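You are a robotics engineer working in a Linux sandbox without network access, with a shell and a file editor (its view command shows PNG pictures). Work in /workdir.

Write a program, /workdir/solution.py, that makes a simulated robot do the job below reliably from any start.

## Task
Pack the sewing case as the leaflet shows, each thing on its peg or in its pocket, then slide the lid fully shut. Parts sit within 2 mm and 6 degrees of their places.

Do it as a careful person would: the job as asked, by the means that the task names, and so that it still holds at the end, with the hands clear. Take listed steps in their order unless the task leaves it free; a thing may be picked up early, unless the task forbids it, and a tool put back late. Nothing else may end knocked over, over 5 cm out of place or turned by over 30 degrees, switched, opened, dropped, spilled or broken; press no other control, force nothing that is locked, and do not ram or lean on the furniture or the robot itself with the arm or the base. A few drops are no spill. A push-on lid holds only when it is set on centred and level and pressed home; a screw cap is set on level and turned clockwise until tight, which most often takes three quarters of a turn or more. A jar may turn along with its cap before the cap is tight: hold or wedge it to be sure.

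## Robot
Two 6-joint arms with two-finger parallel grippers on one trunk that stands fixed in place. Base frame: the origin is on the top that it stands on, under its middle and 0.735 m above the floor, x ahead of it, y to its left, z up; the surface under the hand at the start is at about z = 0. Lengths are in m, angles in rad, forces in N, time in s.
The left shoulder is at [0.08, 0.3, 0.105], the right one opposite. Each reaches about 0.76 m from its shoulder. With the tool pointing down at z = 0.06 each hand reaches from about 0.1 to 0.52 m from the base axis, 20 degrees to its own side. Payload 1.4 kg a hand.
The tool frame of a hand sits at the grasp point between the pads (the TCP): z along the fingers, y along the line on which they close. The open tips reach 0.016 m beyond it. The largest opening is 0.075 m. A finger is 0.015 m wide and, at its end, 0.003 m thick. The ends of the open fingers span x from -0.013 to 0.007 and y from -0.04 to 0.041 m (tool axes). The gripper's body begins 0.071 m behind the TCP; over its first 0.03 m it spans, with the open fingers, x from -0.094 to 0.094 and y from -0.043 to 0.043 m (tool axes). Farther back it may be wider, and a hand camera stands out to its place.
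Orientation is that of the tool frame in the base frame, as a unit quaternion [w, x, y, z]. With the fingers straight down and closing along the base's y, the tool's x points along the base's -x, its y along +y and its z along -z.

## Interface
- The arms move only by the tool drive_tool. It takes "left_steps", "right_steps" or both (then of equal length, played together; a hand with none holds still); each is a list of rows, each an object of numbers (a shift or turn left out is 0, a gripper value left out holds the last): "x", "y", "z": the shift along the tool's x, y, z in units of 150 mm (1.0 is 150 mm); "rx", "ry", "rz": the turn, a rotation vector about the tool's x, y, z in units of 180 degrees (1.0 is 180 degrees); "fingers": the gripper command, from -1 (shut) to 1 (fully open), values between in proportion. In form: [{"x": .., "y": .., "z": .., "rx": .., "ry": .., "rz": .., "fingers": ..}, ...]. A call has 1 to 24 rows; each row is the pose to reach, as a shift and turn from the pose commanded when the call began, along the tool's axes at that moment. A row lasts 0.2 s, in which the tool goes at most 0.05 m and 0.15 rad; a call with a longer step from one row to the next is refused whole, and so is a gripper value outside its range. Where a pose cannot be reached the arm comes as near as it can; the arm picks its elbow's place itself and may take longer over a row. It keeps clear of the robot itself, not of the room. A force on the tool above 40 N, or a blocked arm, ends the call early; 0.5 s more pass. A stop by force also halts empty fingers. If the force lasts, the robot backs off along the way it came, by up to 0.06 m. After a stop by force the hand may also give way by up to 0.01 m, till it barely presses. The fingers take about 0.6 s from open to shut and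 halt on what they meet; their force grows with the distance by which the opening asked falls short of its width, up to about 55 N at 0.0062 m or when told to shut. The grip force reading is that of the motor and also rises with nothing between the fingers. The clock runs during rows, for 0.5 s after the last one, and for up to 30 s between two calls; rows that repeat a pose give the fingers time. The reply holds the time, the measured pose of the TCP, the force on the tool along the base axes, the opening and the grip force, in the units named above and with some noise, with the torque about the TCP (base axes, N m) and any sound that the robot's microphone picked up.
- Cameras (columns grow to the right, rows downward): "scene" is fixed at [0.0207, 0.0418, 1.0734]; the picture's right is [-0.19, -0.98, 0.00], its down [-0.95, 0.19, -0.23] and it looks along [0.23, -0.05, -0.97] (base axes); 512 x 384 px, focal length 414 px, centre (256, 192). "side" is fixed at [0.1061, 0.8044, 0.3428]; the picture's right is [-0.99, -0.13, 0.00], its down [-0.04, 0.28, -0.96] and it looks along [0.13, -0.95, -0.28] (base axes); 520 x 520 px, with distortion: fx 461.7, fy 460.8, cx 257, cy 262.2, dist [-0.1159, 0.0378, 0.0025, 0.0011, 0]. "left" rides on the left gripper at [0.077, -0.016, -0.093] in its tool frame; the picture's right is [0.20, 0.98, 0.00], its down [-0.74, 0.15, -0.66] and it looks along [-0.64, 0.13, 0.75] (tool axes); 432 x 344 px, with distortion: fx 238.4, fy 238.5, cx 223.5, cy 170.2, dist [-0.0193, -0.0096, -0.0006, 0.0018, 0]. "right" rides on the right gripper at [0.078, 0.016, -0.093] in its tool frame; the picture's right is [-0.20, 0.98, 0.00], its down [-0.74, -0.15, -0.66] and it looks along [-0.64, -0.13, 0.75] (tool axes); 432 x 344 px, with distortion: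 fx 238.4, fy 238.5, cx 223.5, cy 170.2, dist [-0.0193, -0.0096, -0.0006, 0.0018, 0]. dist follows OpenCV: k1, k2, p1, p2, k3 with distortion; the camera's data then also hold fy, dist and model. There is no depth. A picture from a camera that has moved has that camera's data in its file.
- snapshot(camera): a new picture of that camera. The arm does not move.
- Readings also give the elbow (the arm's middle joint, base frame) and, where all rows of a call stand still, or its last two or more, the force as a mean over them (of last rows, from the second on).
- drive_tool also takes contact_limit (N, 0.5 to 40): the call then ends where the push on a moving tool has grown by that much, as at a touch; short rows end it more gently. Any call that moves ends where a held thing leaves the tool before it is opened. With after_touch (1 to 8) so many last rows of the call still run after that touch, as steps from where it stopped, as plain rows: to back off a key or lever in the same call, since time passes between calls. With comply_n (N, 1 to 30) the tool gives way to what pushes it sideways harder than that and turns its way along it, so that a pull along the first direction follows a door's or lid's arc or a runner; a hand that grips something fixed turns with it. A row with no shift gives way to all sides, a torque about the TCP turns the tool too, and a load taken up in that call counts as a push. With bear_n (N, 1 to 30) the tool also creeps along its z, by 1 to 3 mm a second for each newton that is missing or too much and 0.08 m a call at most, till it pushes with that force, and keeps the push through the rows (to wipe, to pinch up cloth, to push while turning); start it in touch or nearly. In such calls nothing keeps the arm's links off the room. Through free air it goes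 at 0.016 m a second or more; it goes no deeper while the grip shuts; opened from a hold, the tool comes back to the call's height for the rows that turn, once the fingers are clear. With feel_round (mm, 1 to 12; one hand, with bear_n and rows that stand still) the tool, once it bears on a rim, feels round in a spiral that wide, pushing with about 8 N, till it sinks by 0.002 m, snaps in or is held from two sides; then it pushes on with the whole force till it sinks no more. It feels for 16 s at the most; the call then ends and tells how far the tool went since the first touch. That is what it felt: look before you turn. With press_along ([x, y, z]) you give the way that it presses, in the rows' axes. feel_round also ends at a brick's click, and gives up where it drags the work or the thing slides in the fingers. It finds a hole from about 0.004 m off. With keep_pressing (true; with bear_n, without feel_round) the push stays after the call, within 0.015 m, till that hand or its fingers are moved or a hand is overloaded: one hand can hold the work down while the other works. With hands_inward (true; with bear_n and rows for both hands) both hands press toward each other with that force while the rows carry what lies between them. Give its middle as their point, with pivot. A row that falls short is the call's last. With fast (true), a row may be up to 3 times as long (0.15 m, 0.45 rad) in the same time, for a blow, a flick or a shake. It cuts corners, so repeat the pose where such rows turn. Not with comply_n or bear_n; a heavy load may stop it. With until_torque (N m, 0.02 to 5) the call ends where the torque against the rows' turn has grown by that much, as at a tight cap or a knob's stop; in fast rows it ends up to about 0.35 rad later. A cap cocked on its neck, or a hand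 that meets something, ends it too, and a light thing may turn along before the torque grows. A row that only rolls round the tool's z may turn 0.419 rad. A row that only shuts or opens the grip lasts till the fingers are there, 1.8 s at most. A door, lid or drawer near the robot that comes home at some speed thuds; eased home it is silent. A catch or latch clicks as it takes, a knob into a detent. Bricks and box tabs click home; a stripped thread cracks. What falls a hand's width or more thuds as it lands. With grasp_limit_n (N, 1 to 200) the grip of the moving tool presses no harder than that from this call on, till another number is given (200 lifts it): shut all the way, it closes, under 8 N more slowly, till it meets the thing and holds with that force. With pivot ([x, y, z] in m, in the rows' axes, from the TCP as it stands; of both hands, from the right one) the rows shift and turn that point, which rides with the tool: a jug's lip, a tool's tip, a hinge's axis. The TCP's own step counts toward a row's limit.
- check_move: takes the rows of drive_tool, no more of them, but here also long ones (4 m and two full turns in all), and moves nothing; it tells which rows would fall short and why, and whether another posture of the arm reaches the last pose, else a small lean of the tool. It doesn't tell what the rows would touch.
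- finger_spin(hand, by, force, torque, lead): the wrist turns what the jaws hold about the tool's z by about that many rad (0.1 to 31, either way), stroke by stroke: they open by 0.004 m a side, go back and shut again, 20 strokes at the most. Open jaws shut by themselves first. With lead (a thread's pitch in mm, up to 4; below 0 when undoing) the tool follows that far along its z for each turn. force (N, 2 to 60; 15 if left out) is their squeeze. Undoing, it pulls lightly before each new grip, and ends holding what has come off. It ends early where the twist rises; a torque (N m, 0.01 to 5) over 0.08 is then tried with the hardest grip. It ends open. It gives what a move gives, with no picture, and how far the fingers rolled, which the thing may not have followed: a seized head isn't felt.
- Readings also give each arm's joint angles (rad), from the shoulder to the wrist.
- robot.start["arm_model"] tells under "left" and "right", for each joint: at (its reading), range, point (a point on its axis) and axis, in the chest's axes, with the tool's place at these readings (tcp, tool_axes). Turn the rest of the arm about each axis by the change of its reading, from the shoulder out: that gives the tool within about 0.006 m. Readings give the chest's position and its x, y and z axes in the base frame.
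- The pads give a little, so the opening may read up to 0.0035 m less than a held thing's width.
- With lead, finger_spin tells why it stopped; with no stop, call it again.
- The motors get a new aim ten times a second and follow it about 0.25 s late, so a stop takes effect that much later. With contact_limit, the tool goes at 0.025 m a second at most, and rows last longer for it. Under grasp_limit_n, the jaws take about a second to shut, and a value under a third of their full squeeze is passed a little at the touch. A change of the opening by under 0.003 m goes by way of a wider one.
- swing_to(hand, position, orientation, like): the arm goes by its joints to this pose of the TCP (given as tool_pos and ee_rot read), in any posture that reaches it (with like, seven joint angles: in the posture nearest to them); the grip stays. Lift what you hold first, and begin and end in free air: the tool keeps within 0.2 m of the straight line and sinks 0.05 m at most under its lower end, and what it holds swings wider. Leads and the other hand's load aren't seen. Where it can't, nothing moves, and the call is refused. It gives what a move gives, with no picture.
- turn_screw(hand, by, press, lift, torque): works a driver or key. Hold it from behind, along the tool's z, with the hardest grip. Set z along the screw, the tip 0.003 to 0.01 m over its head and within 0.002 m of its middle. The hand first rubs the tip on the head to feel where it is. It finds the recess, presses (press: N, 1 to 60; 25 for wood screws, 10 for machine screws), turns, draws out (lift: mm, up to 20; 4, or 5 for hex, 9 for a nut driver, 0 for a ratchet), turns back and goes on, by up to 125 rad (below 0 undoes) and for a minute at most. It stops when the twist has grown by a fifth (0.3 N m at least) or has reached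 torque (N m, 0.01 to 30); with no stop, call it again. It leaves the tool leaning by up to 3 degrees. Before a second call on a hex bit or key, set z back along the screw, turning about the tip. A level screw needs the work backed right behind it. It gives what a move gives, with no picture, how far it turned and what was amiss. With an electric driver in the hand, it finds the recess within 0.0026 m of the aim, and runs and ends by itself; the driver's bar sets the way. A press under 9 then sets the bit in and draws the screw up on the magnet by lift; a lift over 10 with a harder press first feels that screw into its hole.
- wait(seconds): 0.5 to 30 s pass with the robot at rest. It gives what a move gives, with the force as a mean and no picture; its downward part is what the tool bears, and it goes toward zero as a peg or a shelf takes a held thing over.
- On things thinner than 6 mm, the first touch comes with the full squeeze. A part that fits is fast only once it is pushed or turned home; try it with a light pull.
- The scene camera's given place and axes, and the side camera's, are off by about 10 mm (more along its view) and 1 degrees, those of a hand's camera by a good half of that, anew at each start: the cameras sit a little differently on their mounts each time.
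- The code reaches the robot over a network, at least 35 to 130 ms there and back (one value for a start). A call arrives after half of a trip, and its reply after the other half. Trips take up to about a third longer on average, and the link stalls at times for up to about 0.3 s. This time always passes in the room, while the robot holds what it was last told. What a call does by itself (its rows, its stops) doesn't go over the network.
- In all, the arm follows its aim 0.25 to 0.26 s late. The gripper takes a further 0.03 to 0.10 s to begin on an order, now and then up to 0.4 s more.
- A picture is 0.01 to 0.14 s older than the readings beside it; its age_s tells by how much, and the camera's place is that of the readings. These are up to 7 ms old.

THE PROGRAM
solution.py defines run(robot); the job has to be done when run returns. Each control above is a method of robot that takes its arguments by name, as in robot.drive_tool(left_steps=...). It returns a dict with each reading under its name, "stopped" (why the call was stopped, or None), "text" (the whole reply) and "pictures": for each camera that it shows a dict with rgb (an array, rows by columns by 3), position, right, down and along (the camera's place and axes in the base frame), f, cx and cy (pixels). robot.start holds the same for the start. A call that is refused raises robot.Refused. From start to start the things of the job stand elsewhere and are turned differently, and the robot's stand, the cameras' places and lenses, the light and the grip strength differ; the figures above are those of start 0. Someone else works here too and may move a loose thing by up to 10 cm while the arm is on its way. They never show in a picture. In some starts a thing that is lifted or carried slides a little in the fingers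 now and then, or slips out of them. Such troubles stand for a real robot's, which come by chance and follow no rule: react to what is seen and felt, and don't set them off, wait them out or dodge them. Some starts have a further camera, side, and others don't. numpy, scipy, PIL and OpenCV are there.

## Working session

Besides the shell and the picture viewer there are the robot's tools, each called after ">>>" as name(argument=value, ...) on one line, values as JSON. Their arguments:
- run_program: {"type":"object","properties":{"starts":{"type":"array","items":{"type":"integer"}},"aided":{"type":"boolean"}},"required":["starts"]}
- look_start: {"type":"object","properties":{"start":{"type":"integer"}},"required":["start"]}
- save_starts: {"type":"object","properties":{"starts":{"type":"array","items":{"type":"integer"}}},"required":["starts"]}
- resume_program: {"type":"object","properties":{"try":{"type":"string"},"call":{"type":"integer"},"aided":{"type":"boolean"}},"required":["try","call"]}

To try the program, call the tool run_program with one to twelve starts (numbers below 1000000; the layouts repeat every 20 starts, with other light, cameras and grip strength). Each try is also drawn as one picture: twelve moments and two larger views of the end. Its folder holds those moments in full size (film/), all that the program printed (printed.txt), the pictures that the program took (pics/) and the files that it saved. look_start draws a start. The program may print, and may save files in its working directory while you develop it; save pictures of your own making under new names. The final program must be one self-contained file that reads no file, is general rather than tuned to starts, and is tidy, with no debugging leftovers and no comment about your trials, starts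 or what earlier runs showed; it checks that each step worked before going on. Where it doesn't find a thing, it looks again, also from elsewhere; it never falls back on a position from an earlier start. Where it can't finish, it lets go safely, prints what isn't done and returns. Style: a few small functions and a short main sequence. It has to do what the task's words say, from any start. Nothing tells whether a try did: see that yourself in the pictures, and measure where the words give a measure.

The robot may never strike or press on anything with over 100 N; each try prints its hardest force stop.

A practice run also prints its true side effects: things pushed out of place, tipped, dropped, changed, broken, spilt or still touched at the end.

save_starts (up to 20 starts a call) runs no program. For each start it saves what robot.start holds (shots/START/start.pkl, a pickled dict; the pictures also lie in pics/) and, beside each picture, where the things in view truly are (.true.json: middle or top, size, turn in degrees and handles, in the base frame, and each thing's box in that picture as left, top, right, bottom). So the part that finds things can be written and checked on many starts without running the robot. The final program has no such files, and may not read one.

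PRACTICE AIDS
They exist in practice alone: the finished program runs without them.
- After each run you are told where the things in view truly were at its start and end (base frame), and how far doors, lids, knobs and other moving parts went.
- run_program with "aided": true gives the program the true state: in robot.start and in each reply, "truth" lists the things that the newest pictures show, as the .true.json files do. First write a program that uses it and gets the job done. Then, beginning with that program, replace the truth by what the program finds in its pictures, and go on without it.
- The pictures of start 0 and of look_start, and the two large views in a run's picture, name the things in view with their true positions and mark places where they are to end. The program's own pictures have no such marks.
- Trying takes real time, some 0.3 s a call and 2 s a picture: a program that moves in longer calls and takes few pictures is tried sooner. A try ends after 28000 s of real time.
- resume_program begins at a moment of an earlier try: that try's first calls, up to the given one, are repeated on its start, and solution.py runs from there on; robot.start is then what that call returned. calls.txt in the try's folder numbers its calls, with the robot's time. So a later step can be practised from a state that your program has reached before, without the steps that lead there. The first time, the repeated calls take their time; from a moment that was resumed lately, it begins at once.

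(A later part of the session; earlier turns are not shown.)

```bash
cd /workdir && cat src/c_*.py src/d_*.py
```

```text
# ---------------------------------------------------------------- fitting models to pictures

def colour_code(rgb):
    """Log brightness and two log colour ratios, which shade hardly changes."""
    r, g, b = np.moveaxis(np.log(np.maximum(rgb, 0) + 6.0), -1, 0)
    return np.stack([(r + g + b) / 3, r - g, b - g], -1)


def likeness(code, material):
    """How much colours look like a material, from 0 to 1."""
    pale, full, tolerance, brightness = MATERIALS[NAMES[material]]
    span, offset = np.subtract(full, pale), code[..., 1:] - pale
    offset = offset - np.clip(offset @ span / (span @ span), 0, 1)[..., None] * span
    shade = code[..., 0] - np.clip(code[..., 0], *brightness)
    return 1 / (1 + ((offset ** 2).sum(-1) / tolerance ** 2 + (shade / 0.25) ** 2) / 3) ** 2


def white_balance(picture):
    """Gains that make the bright, nearly grey parts of a picture grey."""
    code = colour_code(cv2.blur(np.asarray(picture["rgb"], np.float32), (3, 3))).reshape(-1, 3)
    grey = code[norm(code[:, 1:] - [0.05, -0.07], axis=1) < 0.2]
    _, red, blue = np.median(grey[grey[:, 0] >= np.median(grey[:, 0])], axis=0)
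    return np.exp([-red, 0, -blue])


def in_front(corners, near=0.012):
    """The corners of that part of a convex solid which lies in front of the camera."""
    front = corners[:, 2] > near
    if front.all() or len(corners) > 16:
        return corners[front]
    a, b = corners[front][:, None], corners[~front][None]
    cuts = a + (b - a) * (a[..., 2:] - near) / (a[..., 2:] - b[..., 2:])
    return np.vstack([corners[front], cuts.reshape(-1, 3)])


def materials_of(solids):
    return np.array([solid.material if solid else 0 for solid in solids.ravel()], int).reshape(solids.shape)


def consensus(slopes, drift, reach, offsets, strengths):
    """The change of pose, in units of its slack, that lays most model edges on edges of the picture."""
    steps = np.random.default_rng(0).normal(size=(1 + (reach > 5) * 4 * reach, 6))
    steps *= np.linspace(0, 1, len(steps))[:, None] * np.minimum(1, 0.6 * reach / (steps @ slopes.T).std(1))[:, None]
    slopes, offsets, strengths = np.float32(slopes), np.float32(offsets.T[:, None]), np.float32(strengths.T[:, None])
    squares = (slopes[:, :, None] * slopes[:, None]).reshape(-1, 36)
    for tolerance in np.float32(np.geomspace(min(reach / 3, 5), max(0.9, reach / 10), 7)):
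        misses = offsets - np.float32(steps) @ slopes.T
        votes = strengths / (1 + (misses / tolerance) ** 2) ** 2
        votes *= votes == votes.max(0)
        merit = votes.sum((0, 2)) - ((drift + steps) ** 2).sum(1)
        stiffness = (votes.sum(0) @ squares).reshape(-1, 6, 6) + np.eye(6)
        steps += np.linalg.solve(stiffness, ((votes * misses).sum(0) @ slopes - drift - steps)[..., None])[..., 0]
    return max(0, merit.max() / len(slopes)), steps[merit.argmax()]


class View:
    """A picture freed of lens distortion and colour cast.  A body is a pair (solids, pose)."""

    def __init__(self, picture, gains, pose=None, blockers=()):
        self.focal = np.array([picture["f"], picture.get("fy", picture["f"])])
        self.centre = np.array([picture["cx"], picture["cy"]]) - 0.5
        self.rgb = np.asarray(picture["rgb"], np.float32) * np.float32(gains)
        self.size = np.array(self.rgb.shape[1::-1])
        self.lens = np.diag([*self.focal, 1.0])
        self.lens[:2, 2] = self.centre
        if picture.get("dist") is not None:
            maps = cv2.initUndistortRectifyMap(self.lens, np.asarray(picture["dist"], float), None, self.lens,
                                               self.rgb.shape[1::-1], cv2.CV_32FC1)
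            self.rgb = cv2.remap(self.rgb, *maps, cv2.INTER_CUBIC, borderMode=cv2.BORDER_REPLICATE)
        if pose is None:
            axes = np.array([picture["right"], picture["down"], picture["along"]]).T
            pose = frame(picture["position"], rot(rotvec(axes)))
        self.pose, self.back, self.blockers = pose, inv(pose), list(blockers)
        self.code, self.maps = colour_code(cv2.GaussianBlur(self.rgb, (0, 0), 0.6)), {}

    def flatten(self, local):
        return local[..., :2] / np.maximum(local[..., 2:], MM) * self.focal + self.centre

    def project(self, points):
        return self.flatten(apply(self.back, points))

    def rays(self, pixels):
        return np.concatenate([(pixels - self.centre) / self.focal, np.ones_like(pixels[..., :1])], -1)

    def shows(self, pixels, border=3):
        return ((pixels >= border) & (pixels <= self.size - 1 - border)).all(-1)

    def sample(self, pixels, material=None):
        """The colours at an array of pixels, or their likeness to a material."""
        if material and material not in self.maps:
            self.maps[material] = likeness(self.code, material).astype(np.float32)
        return cv2.remap(self.maps.get(material, self.rgb), pixels.astype(np.float32), None,
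                         cv2.INTER_LINEAR, borderMode=cv2.BORDER_REPLICATE)

    def cast(self, bodies, pixels):
        """The solid that each pixel should show (or None), and its depth."""
        rays = self.rays(pixels).astype(np.float32)
        depth, seen = np.full(len(rays), np.inf), np.full(len(rays), None)
        for solids, pose in [*bodies, *self.blockers]:
            local = self.back @ pose
            back = inv(local).astype(np.float32)
            for solid in solids:
                corners = self.flatten(in_front(apply(local, solid.corners)))
                low, high = corners.min(0, initial=np.inf), corners.max(0, initial=-np.inf)
                near = np.flatnonzero(((pixels >= low) & (pixels <= high)).all(1))
                if len(near):
                    slope = rays[near] @ (solid.planes[:, :3] @ back[:3, :3]).T + np.float32(1e-12)
                    cross = -(solid.planes @ back[:, 3]) / slope
                    enter = np.where(slope < 0, cross, 0).max(1)
                    hit = (enter < np.where(slope > 0, cross, np.inf).min(1)) & (enter < depth[near])
                    depth[near[hit]], seen[near[hit]] = enter[hit], solid
        return seen, depth

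    def match(self, solids, pose, shifts, others=()):
        """Shift a body to where its colours suit the picture best; returns a score and the pose."""
        corners = in_front(apply(self.back @ pose, np.vstack([solid.corners for solid in solids])))
        box = np.clip(self.flatten(corners), 0, self.size - 1)
        if len(box) < 3 or np.ptp(box, axis=0).min() < 2:
            return 0.0, pose
        margin = 0.2 * np.ptp(box, axis=0).min() + 1
        pixels = lattice(*np.linspace(box.min(0) - margin, box.max(0) + margin, 30).T).reshape(-1, 2)
        pixels = pixels[self.shows(pixels, 0)]
        seen, depth = self.cast([(solids, pose), *others], pixels)
        own, around = np.array([solid in solids and solid.traced for solid in seen]), np.isinf(depth)
        if own.sum() < 20:
            return 0.0, pose
        depth[around] = depth[own][cdist(pixels[around], pixels[own]).argmin(1)]
        points = np.float32(self.rays(pixels) * depth[:, None]) + np.float32(shifts @ self.pose[:3, :3])[:, None]
        moved = cv2.perspectiveTransform(points, np.c_[self.lens, np.zeros(3)])
        labels = materials_of(seen) * own
        scores, weights = [], []
        for material, count in zip(*np.unique(labels[own], return_counts=True)):
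            like = self.sample(moved, material)
            outside = like @ around / max(around.sum(), count)
            scores.append(like @ (labels == material) / count - 0.7 * outside)
            weights.append(count ** 0.3 * (1.05 - outside.mean()))
        scores = np.average(scores, axis=0, weights=weights)
        return scores.max(), frame(shifts[scores.argmax()]) @ pose

    def outline(self, solid, pose, spacing):
        """Points along a solid's silhouette, with the outward normals in the picture."""
        corners = in_front(apply(self.back @ pose, solid.corners))
        if len(corners) < 3:
            return np.zeros((0, 3)), np.zeros((0, 2))
        order = cv2.convexHull(self.flatten(corners).astype(np.float32), returnPoints=False)[:, 0]
        ring = corners[np.r_[order, order[0]]]
        steps = np.diff(self.flatten(ring), axis=0)
        run = np.r_[0, np.cumsum(norm(steps, axis=1))]
        marks = np.arange(spacing / 2, run[-1], spacing)
        side = np.searchsorted(run, marks) - 1
        share = ((marks - run[side]) / np.diff(run)[side])[:, None]
        a, b = (1 - share) / ring[side, 2:], share / ring[side + 1, 2:]
        points = (a * ring[side] + b * ring[side + 1]) / (a + b)
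        keep = self.shows(self.flatten(points))
        return apply(self.pose, points[keep]), unit(steps[side[keep]][:, ::-1] * [1, -1])

    def edges(self, solids, pose, others=(), spacing=2.5):
        """A body's visible edges: points in its frame, normals, materials within and beyond."""
        traced = [solid for solid in solids if solid.traced]
        lines = [self.outline(solid, pose, spacing) for solid in traced]
        owner = np.repeat(np.array(traced), [len(points) for points, _ in lines])
        points, normals = (np.concatenate(column) for column in zip(*lines))
        probes = self.project(points) + np.array([-1.6, -0.3, 0.5, 1.6])[:, None, None] * normals
        seen = self.cast([(solids, pose), *others], probes.reshape(-1, 2))[0].reshape(4, -1)
        deep, within, beyond, far = materials_of(seen)
        keep = (seen[1] == owner) & (deep == within) & (beyond == far) & (within != beyond)
        beyond = beyond * np.array([solid in solids for solid in seen[2]], bool)
        return apply(inv(pose), points[keep]), normals[keep], within[keep], beyond[keep]

    def steps_across(self, pixels, normals, within, beyond, reach):
        """The three likeliest edges on a line across each expected one: offsets and strengths."""
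        line = pixels[:, None] + np.arange(-reach - 2, reach + 3)[:, None] * normals[:, None]
        along = (normals[:, ::-1] * [1, -1])[:, None]
        rgb = sum(self.sample(line + k * along) for k in range(-2, 3)) / 5
        change = rgb[:, 3:-1] - rgb[:, 1:-3]
        slope = norm(change - 0.5 * change.mean(-1, keepdims=True), axis=-1)
        strength = np.tanh(slope / ((rgb[:, 4:] + rgb[:, :-4]).mean(-1) / 2 + 15) / 0.08) ** 2
        code = colour_code(rgb)
        for material in set(within) | set(beyond) - {0}:
            rows = within == material
            like = likeness(code[rows], material)
            strength[rows] *= (0.5 + 0.5 * like[:, :-4]) * (1 - 0.5 * like[:, 4:])
            rows = beyond == material
            strength[rows] *= 0.6 + 0.4 * likeness(code[rows, 4:], material)
        left, mid, right = slope[:, :-2], slope[:, 1:-1], slope[:, 2:]
        strength = strength[:, 1:-1] * ((mid >= left) & (mid > right))
        offsets = np.clip((right - left) / (2 * (2 * mid - left - right) + 1e-6), -0.5, 0.5)
        best = np.argsort(-strength, axis=1)[:, :3]
        return np.take_along_axis(offsets, best, 1) + best - (reach - 1), np.take_along_axis(strength, best, 1)

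    def fit(self, solids, guess, slack, others=(), axes=np.eye(3)):
        """Draw a body onto the picture's edges; returns a score and the pose.

        The slack tells how far off the guess may be, in mm along and degrees about the axes."""
        pose, score = guess, 0.0
        spring = np.kron(np.eye(2), axes.T) / (np.repeat([MM, DEG], 3) * slack)[:, None]
        for reach in (26, 16, 8, 5, 3) if slack[0] >= 10 else (12, 8, 5, 3):
            points, normals, within, beyond = self.edges(solids, pose, others)
            if len(points) < 12:
                return 0.0, guess
            local = apply(self.back @ pose, points)
            pull = normals * self.focal / local[:, 2:]
            pull = np.c_[pull, -(pull * local[:, :2]).sum(1) / local[:, 2]] @ self.back[:3, :3]
            slopes = np.c_[pull, np.cross(points @ pose[:3, :3].T, pull)] @ inv(spring)
            drift = spring @ np.r_[pose[:3, 3] - guess[:3, 3], rotvec(pose @ inv(guess))]
            score, step = consensus(slopes, drift, reach,
                                    *self.steps_across(self.flatten(local), normals, within, beyond, reach))
            step = inv(spring) @ step
            pose = frame(pose[:3, 3] + step[:3], rot(step[3:]) @ pose[:3, :3])
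        return score, pose


# ---------------------------------------------------------------- finding things

CELL = 2 * MM
TABLE = lattice(np.arange(0.04, 0.62, CELL), np.arange(-0.56, 0.56, CELL), [0.0])[:, :, 0]
MAT_TOP = 6 * MM
# Scores: beyond doubt, enough anywhere, enough where expected, and enough where expected and mostly hidden.
SURE, FOUND, TRACKED, GLIMPSED = 0.52, 0.45, 0.40, 0.35


def square(radius, count, axes=(X, Y)):
    steps = np.linspace(-radius, radius, count)
    return lattice(steps, steps).reshape(-1, 2) @ np.array(axes)


def from_above(view, material, height):
    """A material's likeness over the table's cells at some height."""
    pixels = view.project(TABLE + Z * height)
    return view.sample(pixels, NAMES.index(material)) * view.shows(pixels, 0)


def patches(view, mark, height, region, count):
    """The places in a region of the table that look most like a thing's mark."""
    material, _, width = mark
    plan, size = from_above(view, material, height), int(width * MM / CELL) | 1
    contrast = (cv2.blur(plan, (size, size)) - 0.8 * cv2.blur(plan, (2 * size + 7,) * 2)) * region
    for _ in range(count):
        cell = np.unravel_index(contrast.argmax(), contrast.shape)
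        if contrast[cell] < 0.04:
            return
        yield TABLE[cell] + Z * height
        cv2.circle(contrast, (int(cell[1]), int(cell[0])), size + 10, 0, -1)


def resting(thing, up, angle, floor):
    """A thing's pose over the origin with one of its axes up."""
    return frame(Z * (floor + thing.half @ up), rot(Z * angle * DEG) @ rot(between(up, Z)))


def candidates(view, thing, region, others=(), floor=4 * MM, mark=None):
    """Poses at which a thing's colours suit the picture, with their scores, the best first."""
    mark = mark or thing.mark
    shifts, found = square(max(8, 0.4 * mark[2]) * MM, 9), []
    for place in patches(view, mark, floor + thing.half[2] + mark[1][2] * MM, region, 3):
        for up, angles in thing.rests:
            for angle in angles:
                pose = resting(thing, up, angle, floor)
                pose[:2, 3] = (place - apply(pose, mm(*mark[1])))[:2]
                found.append(view.match(thing.solids, pose, shifts, others))
    return sorted(found, key=first, reverse=True)


def measure(view, thing, guess, shifts, slack, others=(), axes=np.eye(3)):
    """A thing's exact pose near a guess, with a score from its edges and its colours."""
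    pose = view.match(thing.solids, guess, shifts, others)[1]
    sharpness, pose = view.fit(thing.solids, pose, slack, others, axes)
    colour = max(0, view.match(thing.solids, pose, square(0, 1), others)[0])
    return np.sqrt(sharpness * colour) * thing.faintness, pose


def refine(view, thing, guess, radius, others=()):
    """Measure a thing that rests on the table or in the case."""
    if thing in PARTS:
        return measure(view, thing, guess, square(radius, 13), (8, 8, 2.5, 7, 7, 20), others)
    return max([measure(view, thing, guess, shifts, (10, 10, 5, 3, 3, 5), others)
                for shifts in (square(0, 1), square(radius, 11))], key=first)


def squared(thing, hold):
    """A pose in the tool frame as the closing pads leave it: centred between them and square to them."""
    across = hold[1, :3] * [1, 1, 0] if thing.is_round and abs(hold[1, 2]) < 0.8 else np.round(hold[1, :3] * 0.7)
    return frame(hold[:3, 3] * [1, 0, 1], rot(between(hold[:3, :3] @ across, Y)) @ hold[:3, :3])


def refine_held(view, thing, tool, hold, others):
    """Measure a thing in the fingers, where it may have slid or swung; gives its pose in the tool frame."""
    found = []
    for swing in np.array([0, 12, -12, 25, -25, 45, -45]) * DEG:
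        guess = tool @ frame(PINCH, rot(Y * swing)) @ frame(-PINCH) @ squared(thing, hold)
        shifts = square((12 if swing else 3) * MM, 13, tool[:3, [0, 2]].T)
        found.append(measure(view, thing, guess, shifts, (4, 0.7, 4, 1.5, 5, 10 if thing is LID else 1.5),
                             others, tool[:3, :3]))
        if found[0][0] > SURE:
            break
    score, pose = max(found, key=first)
    return score, inv(tool) @ pose


def visible_share(view, thing, pose, others):
    points = lattice(*np.linspace(thing.corners.min(0), thing.corners.max(0), 7)[1:-1].T).reshape(-1, 3)
    pixels = view.project(apply(pose, points))
    seen, depth = view.cast([(thing.solids, pose), *others], pixels)
    own = np.array([solid in thing.solids for solid in seen]) | (depth > apply(view.back @ pose, points)[:, 2])
    return np.mean(own & view.shows(pixels))


def search(view, thing, region, others=(), floor=4 * MM):
    """The best pose for a thing anywhere in a region of the table, with its score."""
    least = 0.8 if thing in PARTS else 0.4
    poses = [pose for score, pose in candidates(view, thing, region, others, floor)
             if score > 0.15 and visible_share(view, thing, pose, others) > least - 0.1]
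    poses = [pose for pose in poses if tilt(pose) < DEG][:3] + [pose for pose in poses if tilt(pose) > DEG][:4]
    found = [refine(view, thing, pose, 0.06 * thing.size[0] * MM, others) for pose in poses]
    return max([pair for pair in found if visible_share(view, thing, pair[1], others) > least],
               key=first, default=(0.0, None))


def mat_bounds(view):
    """The near right and far left corners of the cutting mat."""
    green = from_above(view, "mat", MAT_TOP) > 0.6
    rows, columns = np.flatnonzero(green.sum(1) > 40), np.flatnonzero(green.sum(0) > 15)
    if not len(rows) or not len(columns):
        raise Trouble("the mat is not in sight")
    return TABLE[rows[0], columns[0], :2], TABLE[rows[-1], columns[-1], :2]


def camera_mount(picture, gains, tool, opening):
    """Where a hand's camera truly sits in the tool frame, told from the fingers in its picture."""
    view, fingers, slack = View(picture, gains), gripper(opening), (8, 8, 8, 0.3, 0.3, 0.3)
    fits = [view.fit(fingers, frame(shift) @ tool, slack) for shift in square(10 * MM, 5, view.back[:2, :3])]
    pose = max(fits, key=first)[1]
    score, pose = view.fit(fingers, frame(pose[:3, 3], tool[:3, :3]), slack)
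    return score, inv(pose) @ view.pose
```

```bash
cd /workdir && cat src/e_*.py src/f_*.py
```

```text
# ---------------------------------------------------------------- the arms

JOINTS = [0, 1, 3, 4, 5, 6]
NIMBLE = [1, 3, 4]                                  # shoulder and wrist: they make the finest steps
DEAD_BAND = np.array([5, 14, 9, 9, 8, 8]) * 0.001   # how far friction lets each joint lag, in rad
DOWN = np.diag([-1.0, 1.0, -1.0])
FULL_OPENING = 0.075
TRAVEL_HEIGHT = 0.112


def pointing(yaw, lean=0.0):
    """Tool axes with the fingers down, the camera facing yaw, and the tips leaning that way."""
    return rot(Z * yaw) @ rot(-Y * lean) @ DOWN


def spaced(corners):
    """Poses a row's length apart on straight lines through the corners, and a rest at the end."""
    steps = inv(corners[:-1]) @ np.array(corners[1:])
    lengths = np.maximum(norm(steps[:, :3, 3], axis=1) / 0.04, norm(rotvec(steps), axis=1) / 0.13) + 1e-9
    run = np.r_[0, lengths.cumsum()]
    marks = np.interp(np.linspace(0, run[-1], int(run[-1]) + 2)[1:-1], run, range(len(run)))
    return [blend(corners[int(mark)], corners[int(mark) + 1], mark % 1) for mark in marks] + [corners[-1]] * 2


class Chain:
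    """An arm's kinematics: a turret, three joints in one plane, a sideways joint and a roll."""

    def __init__(self, model, chest):
        self.rest, self.limits = np.array(model["at"])[JOINTS], np.array(model["range"])[JOINTS].T
        self.points, self.axes = np.array(model["point"])[JOINTS] + chest, unit(np.array(model["axis"])[JOINTS])
        self.tool = frame(np.add(model["tcp"], chest), rot(rotvec(np.array(model["tool_axes"]).T)))
        wrist = self.points[4] + self.axes[4] * (self.axes[4] @ (self.points[5] - self.points[4]))
        self.wrist, self.base = apply(inv(self.tool), wrist), self.points[0] * [1, 1, 0]
        self.links = norm(np.diff([*self.points[1:4], wrist], axis=0), axis=1)
        self.signs = np.sign((self.axes * [Z, Y, Y, Y, self.tool[:3, 0], self.tool[:3, 2]]).sum(1))
        self.zero = self.rest - self.signs * self.posture(self.tool)
        self.error = np.zeros(6)    # how far each joint truly is from its reading

    def bearing(self, position):
        return heading(position - self.base)

    def forward(self, angles):
        """The tool's pose, and how its place changes with each joint."""
        pose, points, axes = np.eye(4), [], []
        for point, axis, angle in zip(self.points, self.axes, angles + self.error - self.rest):
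            points.append(apply(pose, point))
            axes.append(pose[:3, :3] @ axis)
            swing = rot(axis * angle)
            pose = pose @ frame(point - swing @ point, swing)
        pose = pose @ self.tool
        return pose, np.cross(axes, pose[:3, 3] - points).T

    def within_limits(self, angles, margin):
        return self.forward(np.clip(angles, self.limits[0] + margin, self.limits[1] - margin))[0]

    def posture(self, poses):
        x, y, z = np.moveaxis(poses[..., :3, :3], -1, 0)
        wrist = poses[..., :3, :3] @ self.wrist + poses[..., :3, 3] - self.base
        out = unit(wrist * [1, 1, 0])
        side, (upper, fore, last) = np.cross(Z, out), self.links
        pitch = np.arctan2(-z[..., 2], (z * out).sum(-1))
        far = (wrist * out).sum(-1) - norm((self.points[1] - self.base)[:2]) - last * np.cos(pitch)
        high = wrist[..., 2] - self.points[1, 2] + last * np.sin(pitch)
        elbow = np.arccos(np.clip((far ** 2 + high ** 2 - upper ** 2 - fore ** 2) / (2 * upper * fore), -1, 1))
        shoulder = np.arctan2(-high, far) - np.arctan2(fore * np.sin(elbow), upper + fore * np.cos(elbow))
        return np.stack([heading(out), shoulder, elbow, pitch - shoulder - elbow, -np.arcsin((z * side).sum(-1)),
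                         np.arctan2((x * side).sum(-1), (y * side).sum(-1))], -1)

    def angles(self, poses):
        return self.zero + self.signs * self.posture(poses) - self.error

    def true(self, reading):
        return self.forward(self.angles(reading) + self.error)[0]

    def reading(self, pose):
        return self.forward(self.angles(pose) - self.error)[0]

    def margin(self, poses):
        """The least distance of a joint from its end at these poses; below 0 they are out of reach."""
        angles = self.angles(poses)
        return np.minimum(angles - self.limits[0] - [0, 0, 0.3, 0, 0, 0], self.limits[1] - angles).min(-1)

    def eased(self, pose):
        """The pose with the tool leaning outward just enough for the arm to reach it."""
        across = rot(Z * self.bearing(pose[:3, 3])) @ -Y
        trials = np.array([frame(pose[:3, 3], rot(across * lean * DEG) @ pose[:3, :3]) for lean in range(0, 80, 2)])
        trials = trials[self.margin(trials) > 0.025]
        if not len(trials):
            raise Trouble("a pose is out of reach")
        return trials[0]


class Arm:
    """One arm with its gripper and camera."""

    def __init__(self, robot, name):
        self.robot, self.name, self.reply = robot, name, robot.start
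        self.chain = Chain(robot.start["arm_model"][name], robot.start["chest position"])
        self.gains = white_balance(robot.start["pictures"][name])
        self.mount = camera_mount(robot.start["pictures"][name], self.gains, self.pose, self.opening)
        self.load = self.hold = self.source = None  # the thing held, its pose in the tool frame, and where it lay
        self.resync()

    @property
    def reading(self):
        axes = Rotation.from_quat(np.roll(self.reply[self.name + "_ee_rot"], -1)).as_matrix()
        return frame(self.reply[self.name + "_tool_pos"], axes)

    @property
    def pose(self):
        return self.chain.true(self.reading)

    @property
    def aim(self):
        return self.chain.true(self.order)

    @property
    def opening(self):
        return self.reply[self.name + "_grip_width"]

    def look(self):
        picture = self.robot.snapshot(camera=self.name)["pictures"][self.name]
        return View(picture, self.gains, self.pose @ self.mount[1], [(gripper(self.opening), self.pose)])

    def resync(self):
        """Order a known pose, since rows count from the ordered one."""
        self.order = self.chain.reading(self.chain.within_limits(self.chain.angles(self.pose), 0.03))
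        try:
            self.reply = self.robot.swing_to(
                hand=self.name, position=self.order[:3, 3].tolist(),
                orientation=np.roll(Rotation.from_matrix(self.order[:3, :3]).as_quat(), 1).tolist())
        except self.robot.Refused:
            self.order = self.reading

    def rows(self, poses, opening=None):
        steps = inv(self.order) @ np.array([self.chain.reading(pose) for pose in poses])
        values = np.c_[steps[:, :3, 3] / 0.15, rotvec(steps) / np.pi]
        if opening is not None:
            values = np.c_[values, np.full(len(steps), min(1, 2 * opening / FULL_OPENING - 1))]
        keys = ("x", "y", "z", "rx", "ry", "rz", "fingers")
        return {self.name + "_steps": [dict(zip(keys, row)) for row in values.round(7).tolist()]}

    def can_travel(self, goal):
        try:
            return "fall short" not in self.robot.check_move(**self.rows(sum(self.route(goal), [])[1:]))["text"]
        except (self.robot.Refused, Trouble):
            return False

    def play(self, poses, opening=None, **options):
        """Drive through the poses, one a row."""
        for begin in range(0, len(poses), 24):
            batch = poses[begin:begin + 24]
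            self.reply = self.robot.drive_tool(**self.rows(batch, opening), **options)
            self.order = self.chain.reading(batch[-1])
            reason = self.reply["stopped"] or "out of reach" in self.reply["text"] and "out of reach"
            if reason:
                self.resync()
                raise Trouble(f"the {self.name} arm stopped: {reason}")

    def follow(self, corners, opening=None):
        """Drive along straight lines through the corners, each of which takes at least a row."""
        poses = [pose for pair in zip([self.aim] + corners, corners) for pose in spaced(pair)[:-1]]
        self.play(poses + poses[-1:], opening)

    def route(self, goal):
        """Three lists of corners: up, over everything on the table, and down to the goal."""
        chain, legs = self.chain, []
        for end in (self.aim, goal):
            rise, out = max(0, TRAVEL_HEIGHT - end[2, 3]), (end[:3, 3] - chain.base) * [1, 1, 0]
            shifts = [Z * rise * share for share in (0, 0.33, 0.67, 1)]
            shifts.append(Z * rise + unit(out) * max(0, 0.18 - norm(out)))
            legs.append([chain.eased(frame(shift) @ end) for shift in shifts])
        tops = np.array([leg[-1] for leg in legs])
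        across = [chain.forward(angles)[0] for angles in np.linspace(*chain.angles(tops), 12)]
        across = [chain.eased(raised(pose, z - pose[2, 3])) for pose, z in zip(across, np.linspace(*tops[:, 2, 3], 12))]
        return [[self.aim] + legs[0][1:4], legs[0][3:] + across[1:-1] + legs[1][:2:-1], legs[1][3::-1]]

    def travel(self, goal, opening=None):
        self.play([pose for leg in self.route(goal) for pose in spaced(leg)], opening)

    def glide(self, goal, speed=0.05):
        """Go straight from where the tool is, leading each joint by the lag of its friction."""
        begin = self.pose
        count = int(norm(goal[:3, 3] - begin[:3, 3]) / (0.2 * speed)) + 2
        angles = self.chain.angles(np.array([blend(begin, goal, share) for share in np.linspace(0, 1, count)]))
        lead = 0.8 * DEAD_BAND * np.tanh(np.diff(angles, axis=0) * count / 0.004)
        self.follow([self.chain.within_limits(row, 0.004) for row in angles[1:] + lead])

    def settle(self, goal, tolerance):
        """Bring the tool to a pose near by, ending with small steps of the nimble joints."""
        lead = 0.8 * DEAD_BAND
        for attempt in range(9):
            miss, twist = goal[:3, 3] - self.pose[:3, 3], norm(rotvec(inv(goal) @ self.pose))
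            if attempt < 2 and (norm(miss) > 3.5 * MM or twist > DEG):
                self.glide(goal)
            elif norm(miss * [1, 1, 0.4]) > tolerance:
                angles, change = self.chain.angles(self.pose), np.zeros(6)
                change[NIMBLE] = np.linalg.solve(self.chain.forward(angles)[1][:, NIMBLE], miss).clip(-0.02, 0.02)
                self.follow([self.chain.within_limits(angles + change + lead * np.tanh(change / 0.001), 0.004)])
                left = (angles + change - self.chain.angles(self.pose)) * np.tanh(change / 0.002)
                lead = np.clip(lead + 0.7 * left, 0.2 * DEAD_BAND, 2 * DEAD_BAND)
            else:
                return

    def grip(self, opening, force=200):
        self.play([self.aim] * 6, opening, grasp_limit_n=force)


# ---------------------------------------------------------------- choosing grips

PINCH = mm(0, 0, 9)     # the middle of the pads' ends in the tool frame
HOVER = 55 * MM
NARROW = 6 * MM         # how much wider than a thing the fingers open to let go
LEANS = np.array([0, 10, 20, 30, 38, -10, -20, -30, -38]) * DEG
ALL_ROUND = np.arange(0, 360, 15) * DEG
# The plain grip and those for tight spots: cost, spare opening in mm, sideways cant and twist in degrees.
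STYLES = [(0, 16, 0, 0), (2, 8, 0, 0), (5, 9, 13, 0), (5, 9, -13, 0), (7, 12, 0, 90), (9, 9, 24, 0), (9, 9, -24, 0)]


def hand_spheres(opening):
    """Middles and radii of balls that outline the fingers, the gripper's body, camera and wrist."""
    sections = [[np.interp(-z, -FINGER[:, 0], column) for column in FINGER.T] for z in np.linspace(14.4, -50, 12)]
    fingers = [(x, side * (opening / MM / 2 + y), z) for z, x0, x1, y0, y1 in sections
               for x, y in ((x0, y0), (x0, y1), (x1, y0), (x1, y1), ((x0 + x1) / 2, y1)) for side in (1, -1)]
    groups = [(fingers, 1), (lattice(np.linspace(-84, 0, 7), np.linspace(-36, 36, 6), [-76]), 10),
              (lattice([72, 86], np.linspace(-30, 30, 5), [-89]), 10), (lattice([96], [-26, 0, 26], [-108]), 14),
              (lattice([-44], [0], [-120, -160, -200]), 42)]
    return (np.vstack([np.reshape(points, (-1, 3)) for points, _ in groups]) * MM,
            np.concatenate([np.full(np.size(points) // 3, radius) for points, radius in groups]) * MM)


def boxes(thing, pose):
    """A thing as obstacles: (pose, half size, radius of the upright edges)."""
    if thing in PARTS:
        return [(pose, thing.half, thing.half[0] * thing.is_round)]
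    spans = [(solid.corners.min(0), solid.corners.max(0)) for solid in thing.solids
             if NAMES[solid.material] in ("walnut", "pine", "lid")]
    return [(pose @ frame((low + high) / 2), (high - low) / 2, 0) for low, high in spans]


def distance(points, obstacles):
    """How far points are from the nearest obstacle."""
    least, flat = np.full(points.size // 3, 1.0), np.float32(points.reshape(-1, 3))
    for pose, half, radius in obstacles:
        x, y, z = (np.abs(apply(np.float32(inv(pose)), flat)) - np.float32(half - [radius, radius, 0])).T
        side = np.hypot(x.clip(0), y.clip(0)) + np.maximum(x, y).clip(None, 0) - radius
        least = np.minimum(least, np.hypot(side.clip(0), z.clip(0)) + np.maximum(side, z).clip(None, 0))
    return least.reshape(points.shape[:-1])


def awkwardness(arm, poses, opening, obstacles, rise):
    """A cost for each tool pose, from which the tool must also rise; infinite if it cannot be had."""
    margin = np.minimum(arm.chain.margin(poses), arm.chain.margin(raised(poses, rise)))
    cost, usable = np.full(margin.shape, np.inf), margin > 0.02
    points, radii = hand_spheres(opening)
    points = points @ poses[usable][:, :3, :3].transpose(0, 2, 1) + poses[usable][:, None, :3, 3]
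    gaps = np.minimum(distance(points, obstacles), points[..., 2] + 5 * MM) - radii
    gap = (gaps - 2 * MM * (radii > MM)).min(1, initial=1)
    roll = arm.chain.angles(poses[usable])[:, 5]
    cost[usable] = np.where(gap > -MM, 6 * np.exp(-gap / (3 * MM)), np.inf)
    cost[usable] += 3 * np.exp(-margin[usable] / 0.05) + 0.1 * roll ** 2
    return cost


def is_toppled(thing, pose):
    return len(thing.rests) > 1 and tilt(pose) > 50 * DEG


def grips(thing, pose, cant=0, twist=0):
    """Ways to take a thing where it lies: tool poses in its frame, a row for each lean."""
    up, pinch = pose[2, :3], mm(*thing.pinch)
    if is_toppled(thing, pose):
        up = unit(up * [1, 1, 0]) if thing.is_round else np.round(up * 0.7)
        stance, yaws = np.array([Z, np.cross(up, Z), up]).T, (0, np.pi)
        pinch = Z * max(0, 12 * MM - norm(thing.half * up))
    else:
        stance, yaws = np.eye(3), ALL_ROUND if thing.is_round else (0, np.pi)
    canted = frame(mm(0, 0, 5), rot(X * cant * DEG)) @ frame(mm(0, 0, 2 * bool(cant) - 5) - PINCH)
    return np.array([[frame(axes=stance) @ frame(pinch, pointing(yaw + twist * DEG, lean)) @ canted
                      for yaw in yaws] for lean in LEANS])


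def width_between_pads(thing, hold):
    return 2 * thing.half[np.abs(hold[1, :3]).argmax()]


def seats(thing, case):
    """All poses in which a thing counts as in its place."""
    yaws = ALL_ROUND if thing.is_round and thing is not LID else (0, np.pi)
    return np.array([case @ frame(mm(*thing.seat), rot(Z * yaw)) for yaw in yaws])


def placings(part, case, hold):
    """Tool poses that put a held part into its place, or as deep as the fingertips allow."""
    poses = seats(part, case) @ inv(hold)
    tips = (poses @ [[-0.006, 0.007], [0, 0], [0.015, 0.015], [1, 1]])[:, 2].min(1)
    poses[:, 2, 3] += (apply(case, mm(*part.seat[:2], 13.8))[2] - tips).clip(0)
    return poses
```

```bash
cd /workdir && cat src/g_*.py src/h_*.py
```

```text
# ---------------------------------------------------------------- keeping track of the table

def footprint(thing, pose):
    """The table's cells that a thing covers."""
    low, high = thing.corners.min(0), thing.corners.max(0)
    local = apply(inv(pose), TABLE + Z * apply(pose, (low + high) / 2)[2])
    return ((local > low) & (local < high)).all(-1)


def viewpoints(point, extra):
    """Tool poses whose camera sees a point below the fingertips, and a cost for each."""
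    poses, costs = [], []
    for depth, lean, yaw in product(mm(85, 130, 180, 240) + extra, np.arange(-20, 51, 10) * DEG, ALL_ROUND[::2]):
        pose = frame(point, pointing(yaw, lean)) @ frame([0.52 * depth - 0.03, 0, -depth])
        poses.append(raised(pose, max(0, 0.1 - pose[2, 3])))
        costs.append(20 * depth + 4 * lean ** 2)
    return np.array(poses), np.array(costs)


class Bench:
    """The two arms, and where things were last seen."""

    def __init__(self, robot):
        self.robot, self.poses = robot, {}
        self.arms = [Arm(robot, "left"), Arm(robot, "right")]
        self.busy = list(self.arms)
        self.gains, self.scene_error = white_balance(robot.start["pictures"]["scene"]), np.zeros(3)
        self.mat, self.packed, self.sightings = None, [], []
        self.leads = {}     # doubtful sightings that deserve a closer look: score and place
        self.models = {thing: thing for thing in (CASE, LID, *PARTS)}

    def clear_for(self, user=None):
        """Fold away each arm but this one."""
        for arm in self.busy:
            if arm is not user:
                bearing = np.copysign(45 * DEG, arm.chain.base[1])
                arm.travel(frame(arm.chain.base + rot(Z * bearing) @ mm(150, 0, 118), pointing(bearing, 15 * DEG)))
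        self.busy = [user] if user else []

    def scene(self, picture):
        return View({**picture, "position": picture["position"] - self.scene_error}, self.gains)

    def overview(self):
        self.clear_for(None)
        return self.robot.snapshot(camera="scene")["pictures"]["scene"]

    def fixtures(self):
        """The camera's pole, the leaflet behind the mat, the wall beside it, and the arms' bases."""
        near, far = self.mat
        leaflet = frame([far[0] + 0.025, (near[1] + far[1]) / 2 - 0.02, 0], rot(Y * 25 * DEG)) @ frame(mm(50, 0, 0))
        found = [(np.eye(4), mm(50, 50, 400), 50 * MM), (leaflet, mm(50, 280, 300), 0),
                 (frame(Y * (near[1] - 0.35)), mm(900, 100, 900), 0)]
        return found + [(frame(arm.chain.base), mm(radius, radius, height), radius * MM)
                        for arm in self.arms for radius, height in ((76, 84), (35, 150))]

    def known(self):
        return {**self.poses, **{part: seats(part, self.poses[CASE])[0] for part in self.packed}}

    def obstacles(self, ignored=None):
        return self.fixtures() + [box for thing, pose in self.known().items() if thing is not ignored
                                  for box in boxes(thing, pose)]

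    def others(self, ignored):
        return [(self.models[thing].solids, pose) for thing, pose in self.poses.items() if thing is not ignored]

    def vacant(self, wanted):
        """The cells in front of the leaflet on which no other thing is known to lie."""
        cells = TABLE[..., 0] < self.mat[1][0] + 0.03
        for thing, pose in self.poses.items():
            if wanted not in (thing, CASE):
                cells &= ~footprint(thing, pose)
        return cells

    def shows_case(self, view):
        return visible_share(view, CASE, self.poses[CASE], self.others(CASE)) > 0.35

    def note(self, thing, pose, view):
        self.poses[thing] = pose
        self.leads.pop(thing, None)
        if thing is CASE and self.shows_case(view):
            arm = self.busy[0]
            self.sightings.append((arm.chain, arm.reading, inv(arm.pose) @ pose))

    def glimpse(self, view):
        """Measure the case where little of it shows, keeping close to how it stood when last seen well."""
        chain, reading, seen = self.sightings[-1]
        score, pose = measure(view, self.models[CASE], chain.true(reading) @ seen, square(0, 1),
                              (10, 10, 2, 0.5, 0.5, 1), self.others(CASE))
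        if score > GLIMPSED:
            self.poses[CASE] = pose
        return score > GLIMPSED

    def case_with(self, thing):
        """The case's model with one more thing in its place."""
        solids = [Solid(NAMES[solid.material], solid.corners / MM + thing.seat) for solid in thing.solids]
        return replace(CASE, solids=self.models[CASE].solids + solids)

    def note_packed(self, part):
        self.models[CASE] = self.case_with(part)
        self.packed.append(part)
        del self.poses[part]

    def track(self, view, thing, least=TRACKED):
        """Measure a thing about where it was last seen."""
        model, others = self.models[thing], self.others(thing)
        if visible_share(view, model, self.poses[thing], []) < (0.5 if thing in PARTS else 0.15):
            return False
        score, pose = refine(view, model, self.poses[thing], 20 * MM, others)
        if score > least:
            self.note(thing, pose, view)
        return score > least

    def spot(self, view, thing):
        """Search the nearer part of a hand's picture for a thing."""
        near = norm(TABLE - view.pose[:3, 3], axis=-1) < (0.33 if thing in PARTS else 0.45)
        others = self.others(thing)
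        found = [search(view, self.models[thing], near & self.vacant(thing), others)]
        if thing is not CASE and found[0][0] < SURE:
            floor = self.poses[CASE][2, 3] + (50 if thing is LID else 14) * MM
            cells = self.vacant(CASE) if thing is LID else footprint(CASE, self.poses[CASE])
            found.append(search(view, thing, near & cells, others * (thing is not LID), floor))
        score, pose = max(found, key=first)
        if score > FOUND:
            self.note(thing, pose, view)
        elif score > self.leads.get(thing, [GLIMPSED])[0]:
            self.leads[thing] = score, pose[:3, 3]
        return score > FOUND

    def recognise(self, view, thing):
        """Measure a thing that should be in a picture, though it may have been moved."""
        if thing is CASE and self.sightings and not self.shows_case(view) and self.glimpse(view):
            return True
        return thing not in PARTS and self.track(view, thing, SURE) or self.spot(view, thing) or self.track(view, thing)

    def look_at(self, point, extra=0.0, arms=None):
        """Take a hand's picture of a point on the table."""
        poses, costs = viewpoints(point, extra)
        options = []
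        for arm in arms or self.arms:
            eyes = (poses @ arm.mount[1])[:, :3, 3]
            sight = point + unit(eyes - point)[:, None] * np.arange(0.03, 0.12, 0.005)[:, None]
            hidden = distance(sight, boxes(CASE, self.poses[CASE])).min(1) < 5 * MM
            cost = costs + 5 * hidden + awkwardness(arm, poses, FULL_OPENING, self.fixtures(), 10 * MM)
            options += [(cost[k] - 0.5 * (arm in self.busy), arm, poses[k]) for k in np.flatnonzero(cost < np.inf)]
        for _, arm, pose in sorted(options, key=first)[:8]:
            self.clear_for(arm)
            if arm.can_travel(pose):
                arm.travel(pose, FULL_OPENING)
                return arm.look()
        raise Trouble("no hand can look there")

    def hints(self, thing, picture):
        """Where a picture of the scene camera suggests that a thing is."""
        mark, places = ("china", (0, 0, 6), 16) if thing.name == "thimble" else thing.mark, []
        for _, pose in candidates(self.scene(picture), thing, self.vacant(thing), mark=mark):
            if all(norm(pose[:3, 3] - place) > 0.06 for place in places):
                places.append(np.r_[pose[:2, 3], 20 * MM])
        return places[:2]

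    def places_to_look(self, thing, picture):
        if thing in self.poses:
            yield np.r_[self.poses[thing][:2, 3], 20 * MM]
        yield from self.hints(thing, picture or self.overview())
        yield raised(self.poses[CASE], 20 * MM)[:3, 3]
        for y, x in product((-400, 400, 200, 0, -200), (240, 420, 140)):
            if thing in self.leads:
                yield self.leads[thing][1]
                del self.leads[thing]
            yield mm(x, y, 15)

    def locate(self, thing, picture=None, arms=None):
        """Find a thing with the hand cameras; things not yet found are noted on the way."""
        for point in self.places_to_look(thing, picture):
            try:
                view = self.look_at(point, 0.02 if thing in PARTS else 0.07, arms)
            except Trouble:
                continue
            if self.recognise(view, CASE) and thing is CASE:
                return
            wanted = [other for other in (LID, *PARTS[::-1]) if other is thing or other not in self.known()]
            if thing in [other for other in wanted if self.spot(view, other)]:
                return
        raise Lost(f"the {thing.name} is nowhere to be seen")

    def calibrate(self):
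        """Learn the joints' errors from the case, which stands level and mostly stays put between looks."""
        chains, readings, seen = map(np.array, zip(*self.sightings[-30:]))
        cases = np.array([chain.true(reading) for chain, reading in zip(chains, readings)]) @ seen
        stayed = (apart(cases[1:], cases[:-1]) < 25 * MM) & (norm(np.diff(cases[:, :2, 0], axis=0), axis=1) < 8 * DEG)

        def misfit(errors):
            self.arms[0].chain.error, self.arms[1].chain.error = errors.reshape(2, 6) * DEG
            tools = np.array([chain.true(reading) for chain, reading in zip(chains, readings)])
            cases = tools @ seen
            moves = np.diff(cases, axis=0)[stayed]
            terms = [errors / 2.5, (tools - readings)[:, :3, 3] / (5 * MM * len(tools) ** 0.5),
                     cases[:, :2, 2] / (0.5 * DEG), (cases[:, 2, 3] - MAT_TOP) / (3 * MM),
                     moves[:, :2, 0] / (0.7 * DEG), moves[:, :2, 3] / (4 * MM)]
            return np.concatenate(terms, axis=None)

        misfit(least_squares(misfit, np.zeros(12), loss="soft_l1", f_scale=2, ftol=1e-3).x)
        self.poses[CASE] = chains[-1].true(readings[-1]) @ seen[-1]

    def survey(self):
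        """Find the mat and the case from above, then everything with the hands."""
        picture = self.overview()
        self.mat = mat_bounds(self.scene(picture))
        score, rough = search(self.scene(picture), CASE, self.vacant(CASE))
        self.poses[CASE] = rough if score else frame([*np.mean(self.mat, axis=0), MAT_TOP])
        for arm in self.arms:
            self.locate(CASE, picture, [arm])
        self.calibrate()
        if score and apart(rough, self.poses[CASE]) < 0.07:
            self.scene_error = (rough - self.poses[CASE])[:3, 3] * [1, 1, 0]
            self.mat = mat_bounds(self.scene(picture))
        places = {thing: self.hints(thing, picture) + [np.zeros(3)] for thing in (LID, *PARTS)}
        for thing in sorted(places, key=lambda thing: places[thing][0][1] + (thing.name == "thimble")):
            if thing not in self.poses:
                self.locate(thing, picture)


# ---------------------------------------------------------------- taking and putting down

DETOUR = 5.0    # the cost of setting a part down to take it anew


def placing_costs(bench, arm, part, hold):
    poses = placings(part, bench.poses[CASE], hold)
    return awkwardness(arm, poses, width_between_pads(part, hold) + NARROW, bench.obstacles(part), 35 * MM)


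def lean_costs(bench, part):
    """What it costs each arm to put a part into the case, for each lean of the grip."""
    holds = inv(grips(part, np.eye(4))[:, 0])
    return {arm: np.array([placing_costs(bench, arm, part, hold).min() for hold in holds]) + 3 * (LEANS - 0.1) ** 2
            for arm in bench.arms}


def part_prospects(bench, part, ways):
    """The cost of what follows each way of taking a part, for each arm."""
    if is_toppled(part, bench.poses[part]):
        slant = np.arccos(-ways[..., 2, 2]) / DEG
        return {arm: np.where(slant < 62, (slant - 50) / 3, 15 + abs(slant - 90) / 10) for arm in bench.arms}
    direct = lean_costs(bench, part)
    detour = np.min(list(direct.values())) + DETOUR + 3 * LEANS ** 2
    return {arm: np.minimum(direct[arm], detour)[:, None] for arm in bench.arms}


def levelled(pose):
    """The pose without a tilt that is too small to be believed."""
    axis = pose[:3, np.abs(pose[2, :3]).argmax()]
    error = between(axis * np.sign(axis[2]), Z)
    return frame(pose[:3, 3], rot(error * (norm(error) < 6 * DEG)) @ pose[:3, :3])


def choose_grip(bench, thing, prospects):
    """The arm, tool pose and opening with which to take a thing."""
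    pose = levelled(bench.poses[thing])
    if thing.is_round and thing is not LID and not is_toppled(thing, pose):
        pose = frame(pose[:3, 3], rot(between(Z, pose[:3, 2])))
    later, options = prospects(bench, thing, grips(thing, pose)), []
    for (extra, spare, cant, twist), arm in product(STYLES if thing in PARTS else STYLES[:1], bench.arms):
        poses = pose @ grips(thing, pose, cant, twist)
        opening = width_between_pads(thing, inv(poses[0, 0]) @ pose) + spare * MM
        if opening < FULL_OPENING:
            cost = extra + later[arm] + awkwardness(arm, poses, opening, bench.obstacles(thing), 25 * MM)
            cost -= (arm in bench.busy) * (norm(poses - raised(arm.aim, -HOVER), axis=(2, 3)) < 0.2)
            options += [(cost[index], arm, poses[index], opening) for index in zip(*np.nonzero(cost < np.inf))]
    for _, arm, tool, opening in sorted(options, key=first)[:60]:
        bench.clear_for(arm)
        if arm.can_travel(raised(tool, -4 * MM)):
            return arm, tool, opening
    raise Trouble(f"no hand can take the {thing.name}")


def reach_for(bench, thing, prospects):
    """Look at a thing from just above it and bring the open fingers close; returns the arm and its goal."""
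    bench.calibrate()
    watcher = None
    for _ in range(6):
        arm, tool, opening = choose_grip(bench, thing, prospects)
        if arm is watcher and apart(tool, arm.pose) < 25 * MM and norm(rotvec(inv(tool) @ arm.pose)) < 25 * DEG:
            arm.follow([arm.chain.eased(raised(tool, HOVER))], opening)
            arm.glide(raised(tool, 20 * MM), 0.1)
            arm.settle(raised(tool, 18 * MM), 2 * MM)
            return arm, tool
        arm.travel(raised(tool, HOVER), FULL_OPENING)
        view, watcher = arm.look(), arm
        for other, pose in bench.poses.items():
            if other is not thing and (other is CASE or distance(tool[:3, 3], boxes(other, pose)) < 0.07):
                bench.recognise(view, other)
        if not bench.recognise(view, thing):
            bench.locate(thing)
            watcher = None
    raise Trouble(f"the {thing.name} does not stay where it was seen")


def take(bench, thing, prospects):
    """Grip a thing; returns the arm."""
    arm, tool = reach_for(bench, thing, prospects)
    arm.settle(tool, MM)
    opening, hold = arm.opening, inv(arm.pose) @ levelled(bench.poses[thing])
    arm.grip(0, 20 if thing in PARTS else 45)
    if abs(arm.opening + MM - width_between_pads(thing, hold)) > 4.5 * MM:
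        arm.grip(opening)
        arm.travel(raised(tool, HOVER))
        raise Trouble(f"the fingers missed the {thing.name}")
    arm.load, arm.hold, arm.source = thing, squared(thing, hold) if thing in PARTS else hold, bench.poses[thing]
    return arm


def watch_load(bench, arm):
    """Take a picture and measure the held thing in it."""
    view = arm.look()
    score, hold = refine_held(view, arm.load, arm.pose, arm.hold, bench.others(arm.load))
    if score < TRACKED or arm.opening < width_between_pads(arm.load, hold) - 6 * MM:
        raise Trouble(f"the {arm.load.name} is not properly in the fingers")
    arm.hold, bench.poses[arm.load] = hold, arm.pose @ hold
    return view


def watch_load_and_case(bench, arm):
    if not bench.recognise(watch_load(bench, arm), CASE):
        raise Trouble("the case is not where it was")


def let_go(bench, arm):
    """Ease off, open a little and draw the fingers up."""
    bench.poses[arm.load], arm.load = arm.pose @ arm.hold, None
    arm.follow([arm.pose])
    arm.grip(arm.opening + NARROW + MM)
    arm.glide(arm.chain.eased(raised(arm.pose, 25 * MM)))


def resting_places(bench, part):
    """Free, even places on the table, and for each heading the cost of packing the part from there."""
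    spots, radius = TABLE[25:220:12, 60:-60:12].reshape(-1, 3), norm(part.corners[:, :2], axis=1).max()
    inside = np.minimum(spots[:, :2] - bench.mat[0], bench.mat[1] - spots[:, :2]).min(1)
    spots = spots + np.outer(inside > 0, Z * MAT_TOP)
    room = distance(spots + Z * 8 * MM, bench.obstacles(part)) - radius
    keep = (room > 12 * MM) & (np.abs(inside) > radius + 8 * MM)
    spots, extra = spots[keep], 8 * np.exp(-room[keep] / 0.02) + 4 * np.exp((radius - np.abs(inside[keep])) / 0.01)
    poses = np.array([[frame(Z * 0.06, pointing(yaw, lean)) for yaw in ALL_ROUND] for lean in LEANS])
    poses = np.array([frame(spot) @ poses for spot in spots])
    costs = []
    for arm, later in lean_costs(bench, part).items():
        cramped = 20 * np.exp((0.15 - norm(spots - arm.chain.base, axis=1)) / 0.03)
        strain = 10 * np.exp(-arm.chain.margin(poses).clip(-0.2) / 0.04)
        costs.append((later[:, None] + strain).min(1) + cramped[:, None])
    costs = np.min(costs, axis=0)
    for shift in range(len(ALL_ROUND)) if part.is_round else [len(ALL_ROUND) // 2]:
        costs = np.minimum(costs, np.roll(costs, shift, axis=1))
    return spots, costs + extra[:, None]


def choose_rest(bench, arm):
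    """The tool pose that stands the held part where it can be taken well."""
    part = arm.load
    spots, later = resting_places(bench, part)
    corners, poses, costs = part.corners, [], []
    for lean, yaw in product(np.arange(-44, 45, 2) * DEG, ALL_ROUND):
        pose = frame(axes=pointing(yaw, lean)) @ arm.hold
        slant = tilt(pose) / DEG
        if slant < 3 + 20 * (abs(lean) > 30 * DEG) or abs(slant - 90) < 1.5:
            poses.append([frame(spot - [*pose[:2, 3], apply(pose, corners)[:, 2].min()], pointing(yaw, lean))
                          for spot in spots])
            costs.append(later[:, round(heading(pose[:3, 0]) / ALL_ROUND[1])] + slant / 4)
    poses, costs = np.reshape(poses, (-1, 4, 4)), np.ravel(costs)
    costs += 100 * (arm.chain.margin(raised(poses, 25 * MM)) < 0.03) + 3 * apart(poses, arm.pose)
    costs += 20 * part.corners.max() * norm(poses - arm.pose, axis=(1, 2))
    best = np.argsort(costs)[:3000]
    costs = costs[best] + awkwardness(arm, poses[best], arm.opening + NARROW, bench.obstacles(part), 25 * MM)
    if not np.isfinite(costs).any():
        raise Trouble(f"there is no room to set the {part.name} down")
    return poses[best[costs.argmin()]]


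def set_aside(bench, arm):
    tool = arm.source @ inv(arm.hold) if arm.load is LID else choose_rest(bench, arm)
    arm.travel(raised(tool, 20 * MM))
    arm.settle(raised(tool, 8 * MM), 3 * MM)
    arm.glide(raised(tool, -4 * MM), 0.02)
    let_go(bench, arm)


# ---------------------------------------------------------------- packing

def is_seated(bench, view, thing):
    """Whether a picture shows the thing sitting in its place."""
    if not bench.recognise(view, CASE):
        return False
    seat = seats(thing, bench.poses[CASE])[0]
    score, pose = measure(view, thing, seat, square(0, 1), (0.7, 0.7, 3, 5, 5, 2), bench.others(thing))
    error = inv(seat) @ pose
    return score > TRACKED and norm(error[:3, 3]) < 2 * MM and tilt(error) < 6 * DEG


def lower_in(arm, goal, stroke):
    """Lower the held part into its place, unless it catches on the way; returns whether it went home."""
    arm.settle(raised(goal, stroke + 2 * MM), 0.6 * MM)
    arm.glide(raised(goal, stroke - 8 * MM), 0.02)
    if arm.pose[2, 3] - goal[2, 3] > stroke - 2.5 * MM:
        return False
    below = raised(arm.pose, goal[2, 3] - arm.pose[2, 3])
    arm.glide(raised(below, -7 * MM), 0.02)
    return arm.pose[2, 3] - goal[2, 3] < 1.8 * MM


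def bring_over(bench, arm):
    """Carry the held part over its place; returns which of its seats to use, or None if the grip suits none."""
    part, choice = arm.load, None
    for _ in range(5):
        costs = placing_costs(bench, arm, part, arm.hold)
        if not costs.min() < np.min(list(lean_costs(bench, part).values())) + DETOUR + 2:
            return None
        goals = placings(part, bench.poses[CASE], arm.hold)
        if choice is not None and costs[choice] < costs.min() + 1 and apart(goals[choice], arm.pose) < 25 * MM:
            return choice
        choice = costs.argmin()
        arm.travel(raised(goals[choice], TRAVEL_HEIGHT - goals[choice][2, 3]))
        watch_load_and_case(bench, arm)
    raise Trouble("the case does not stay where it was seen")


def insert(bench, arm, choice):
    """Aim the held part by eye and lower it; where it catches, aim a little to one side."""
    part = arm.load
    goal = placings(part, bench.poses[CASE], arm.hold)[choice]
    arm.follow([arm.chain.eased(raised(goal, arm.aim[2, 3] - goal[2, 3]))])
    arm.glide(arm.chain.eased(raised(goal, 35 * MM)), 0.1)
    for attempt in range(14):
        arm.settle(raised(goal, (part.stroke + 5) * MM), 2 * MM)
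        watch_load_and_case(bench, arm)
        goal = placings(part, bench.poses[CASE], arm.hold)[choice]
        if apart(goal, arm.pose) > 15 * MM or arm.chain.margin(goal) < 0.01:
            raise Trouble(f"the {part.name} is not over its place")
        aside = frame(rot(Z * 2.4 * attempt) @ X * 0.55 * MM * attempt ** 0.5)
        if apart(goal, arm.pose) < 4 * MM and lower_in(arm, aside @ goal, part.stroke * MM):
            return let_go(bench, arm)
    raise Trouble(f"the {part.name} does not go in")


def pack(bench, part):
    """One go at packing a part; returns whether it is then seen in its place."""
    if apart(bench.poses[part], seats(part, bench.poses[CASE])[0]) < 4 * MM:
        if is_seated(bench, bench.look_at(bench.poses[part][:3, 3]), part):
            return True
    arm = take(bench, part, part_prospects)
    choice = None if is_toppled(part, bench.poses[part]) else bring_over(bench, arm)
    if choice is None:
        arm.travel(raised(arm.pose, max(0, 0.07 - arm.pose[2, 3])))
        watch_load(bench, arm)
        set_aside(bench, arm)
        return False
    insert(bench, arm, choice)
    arm.travel(raised(arm.pose, TRAVEL_HEIGHT - arm.pose[2, 3]))
    return is_seated(bench, arm.look(), part)
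```

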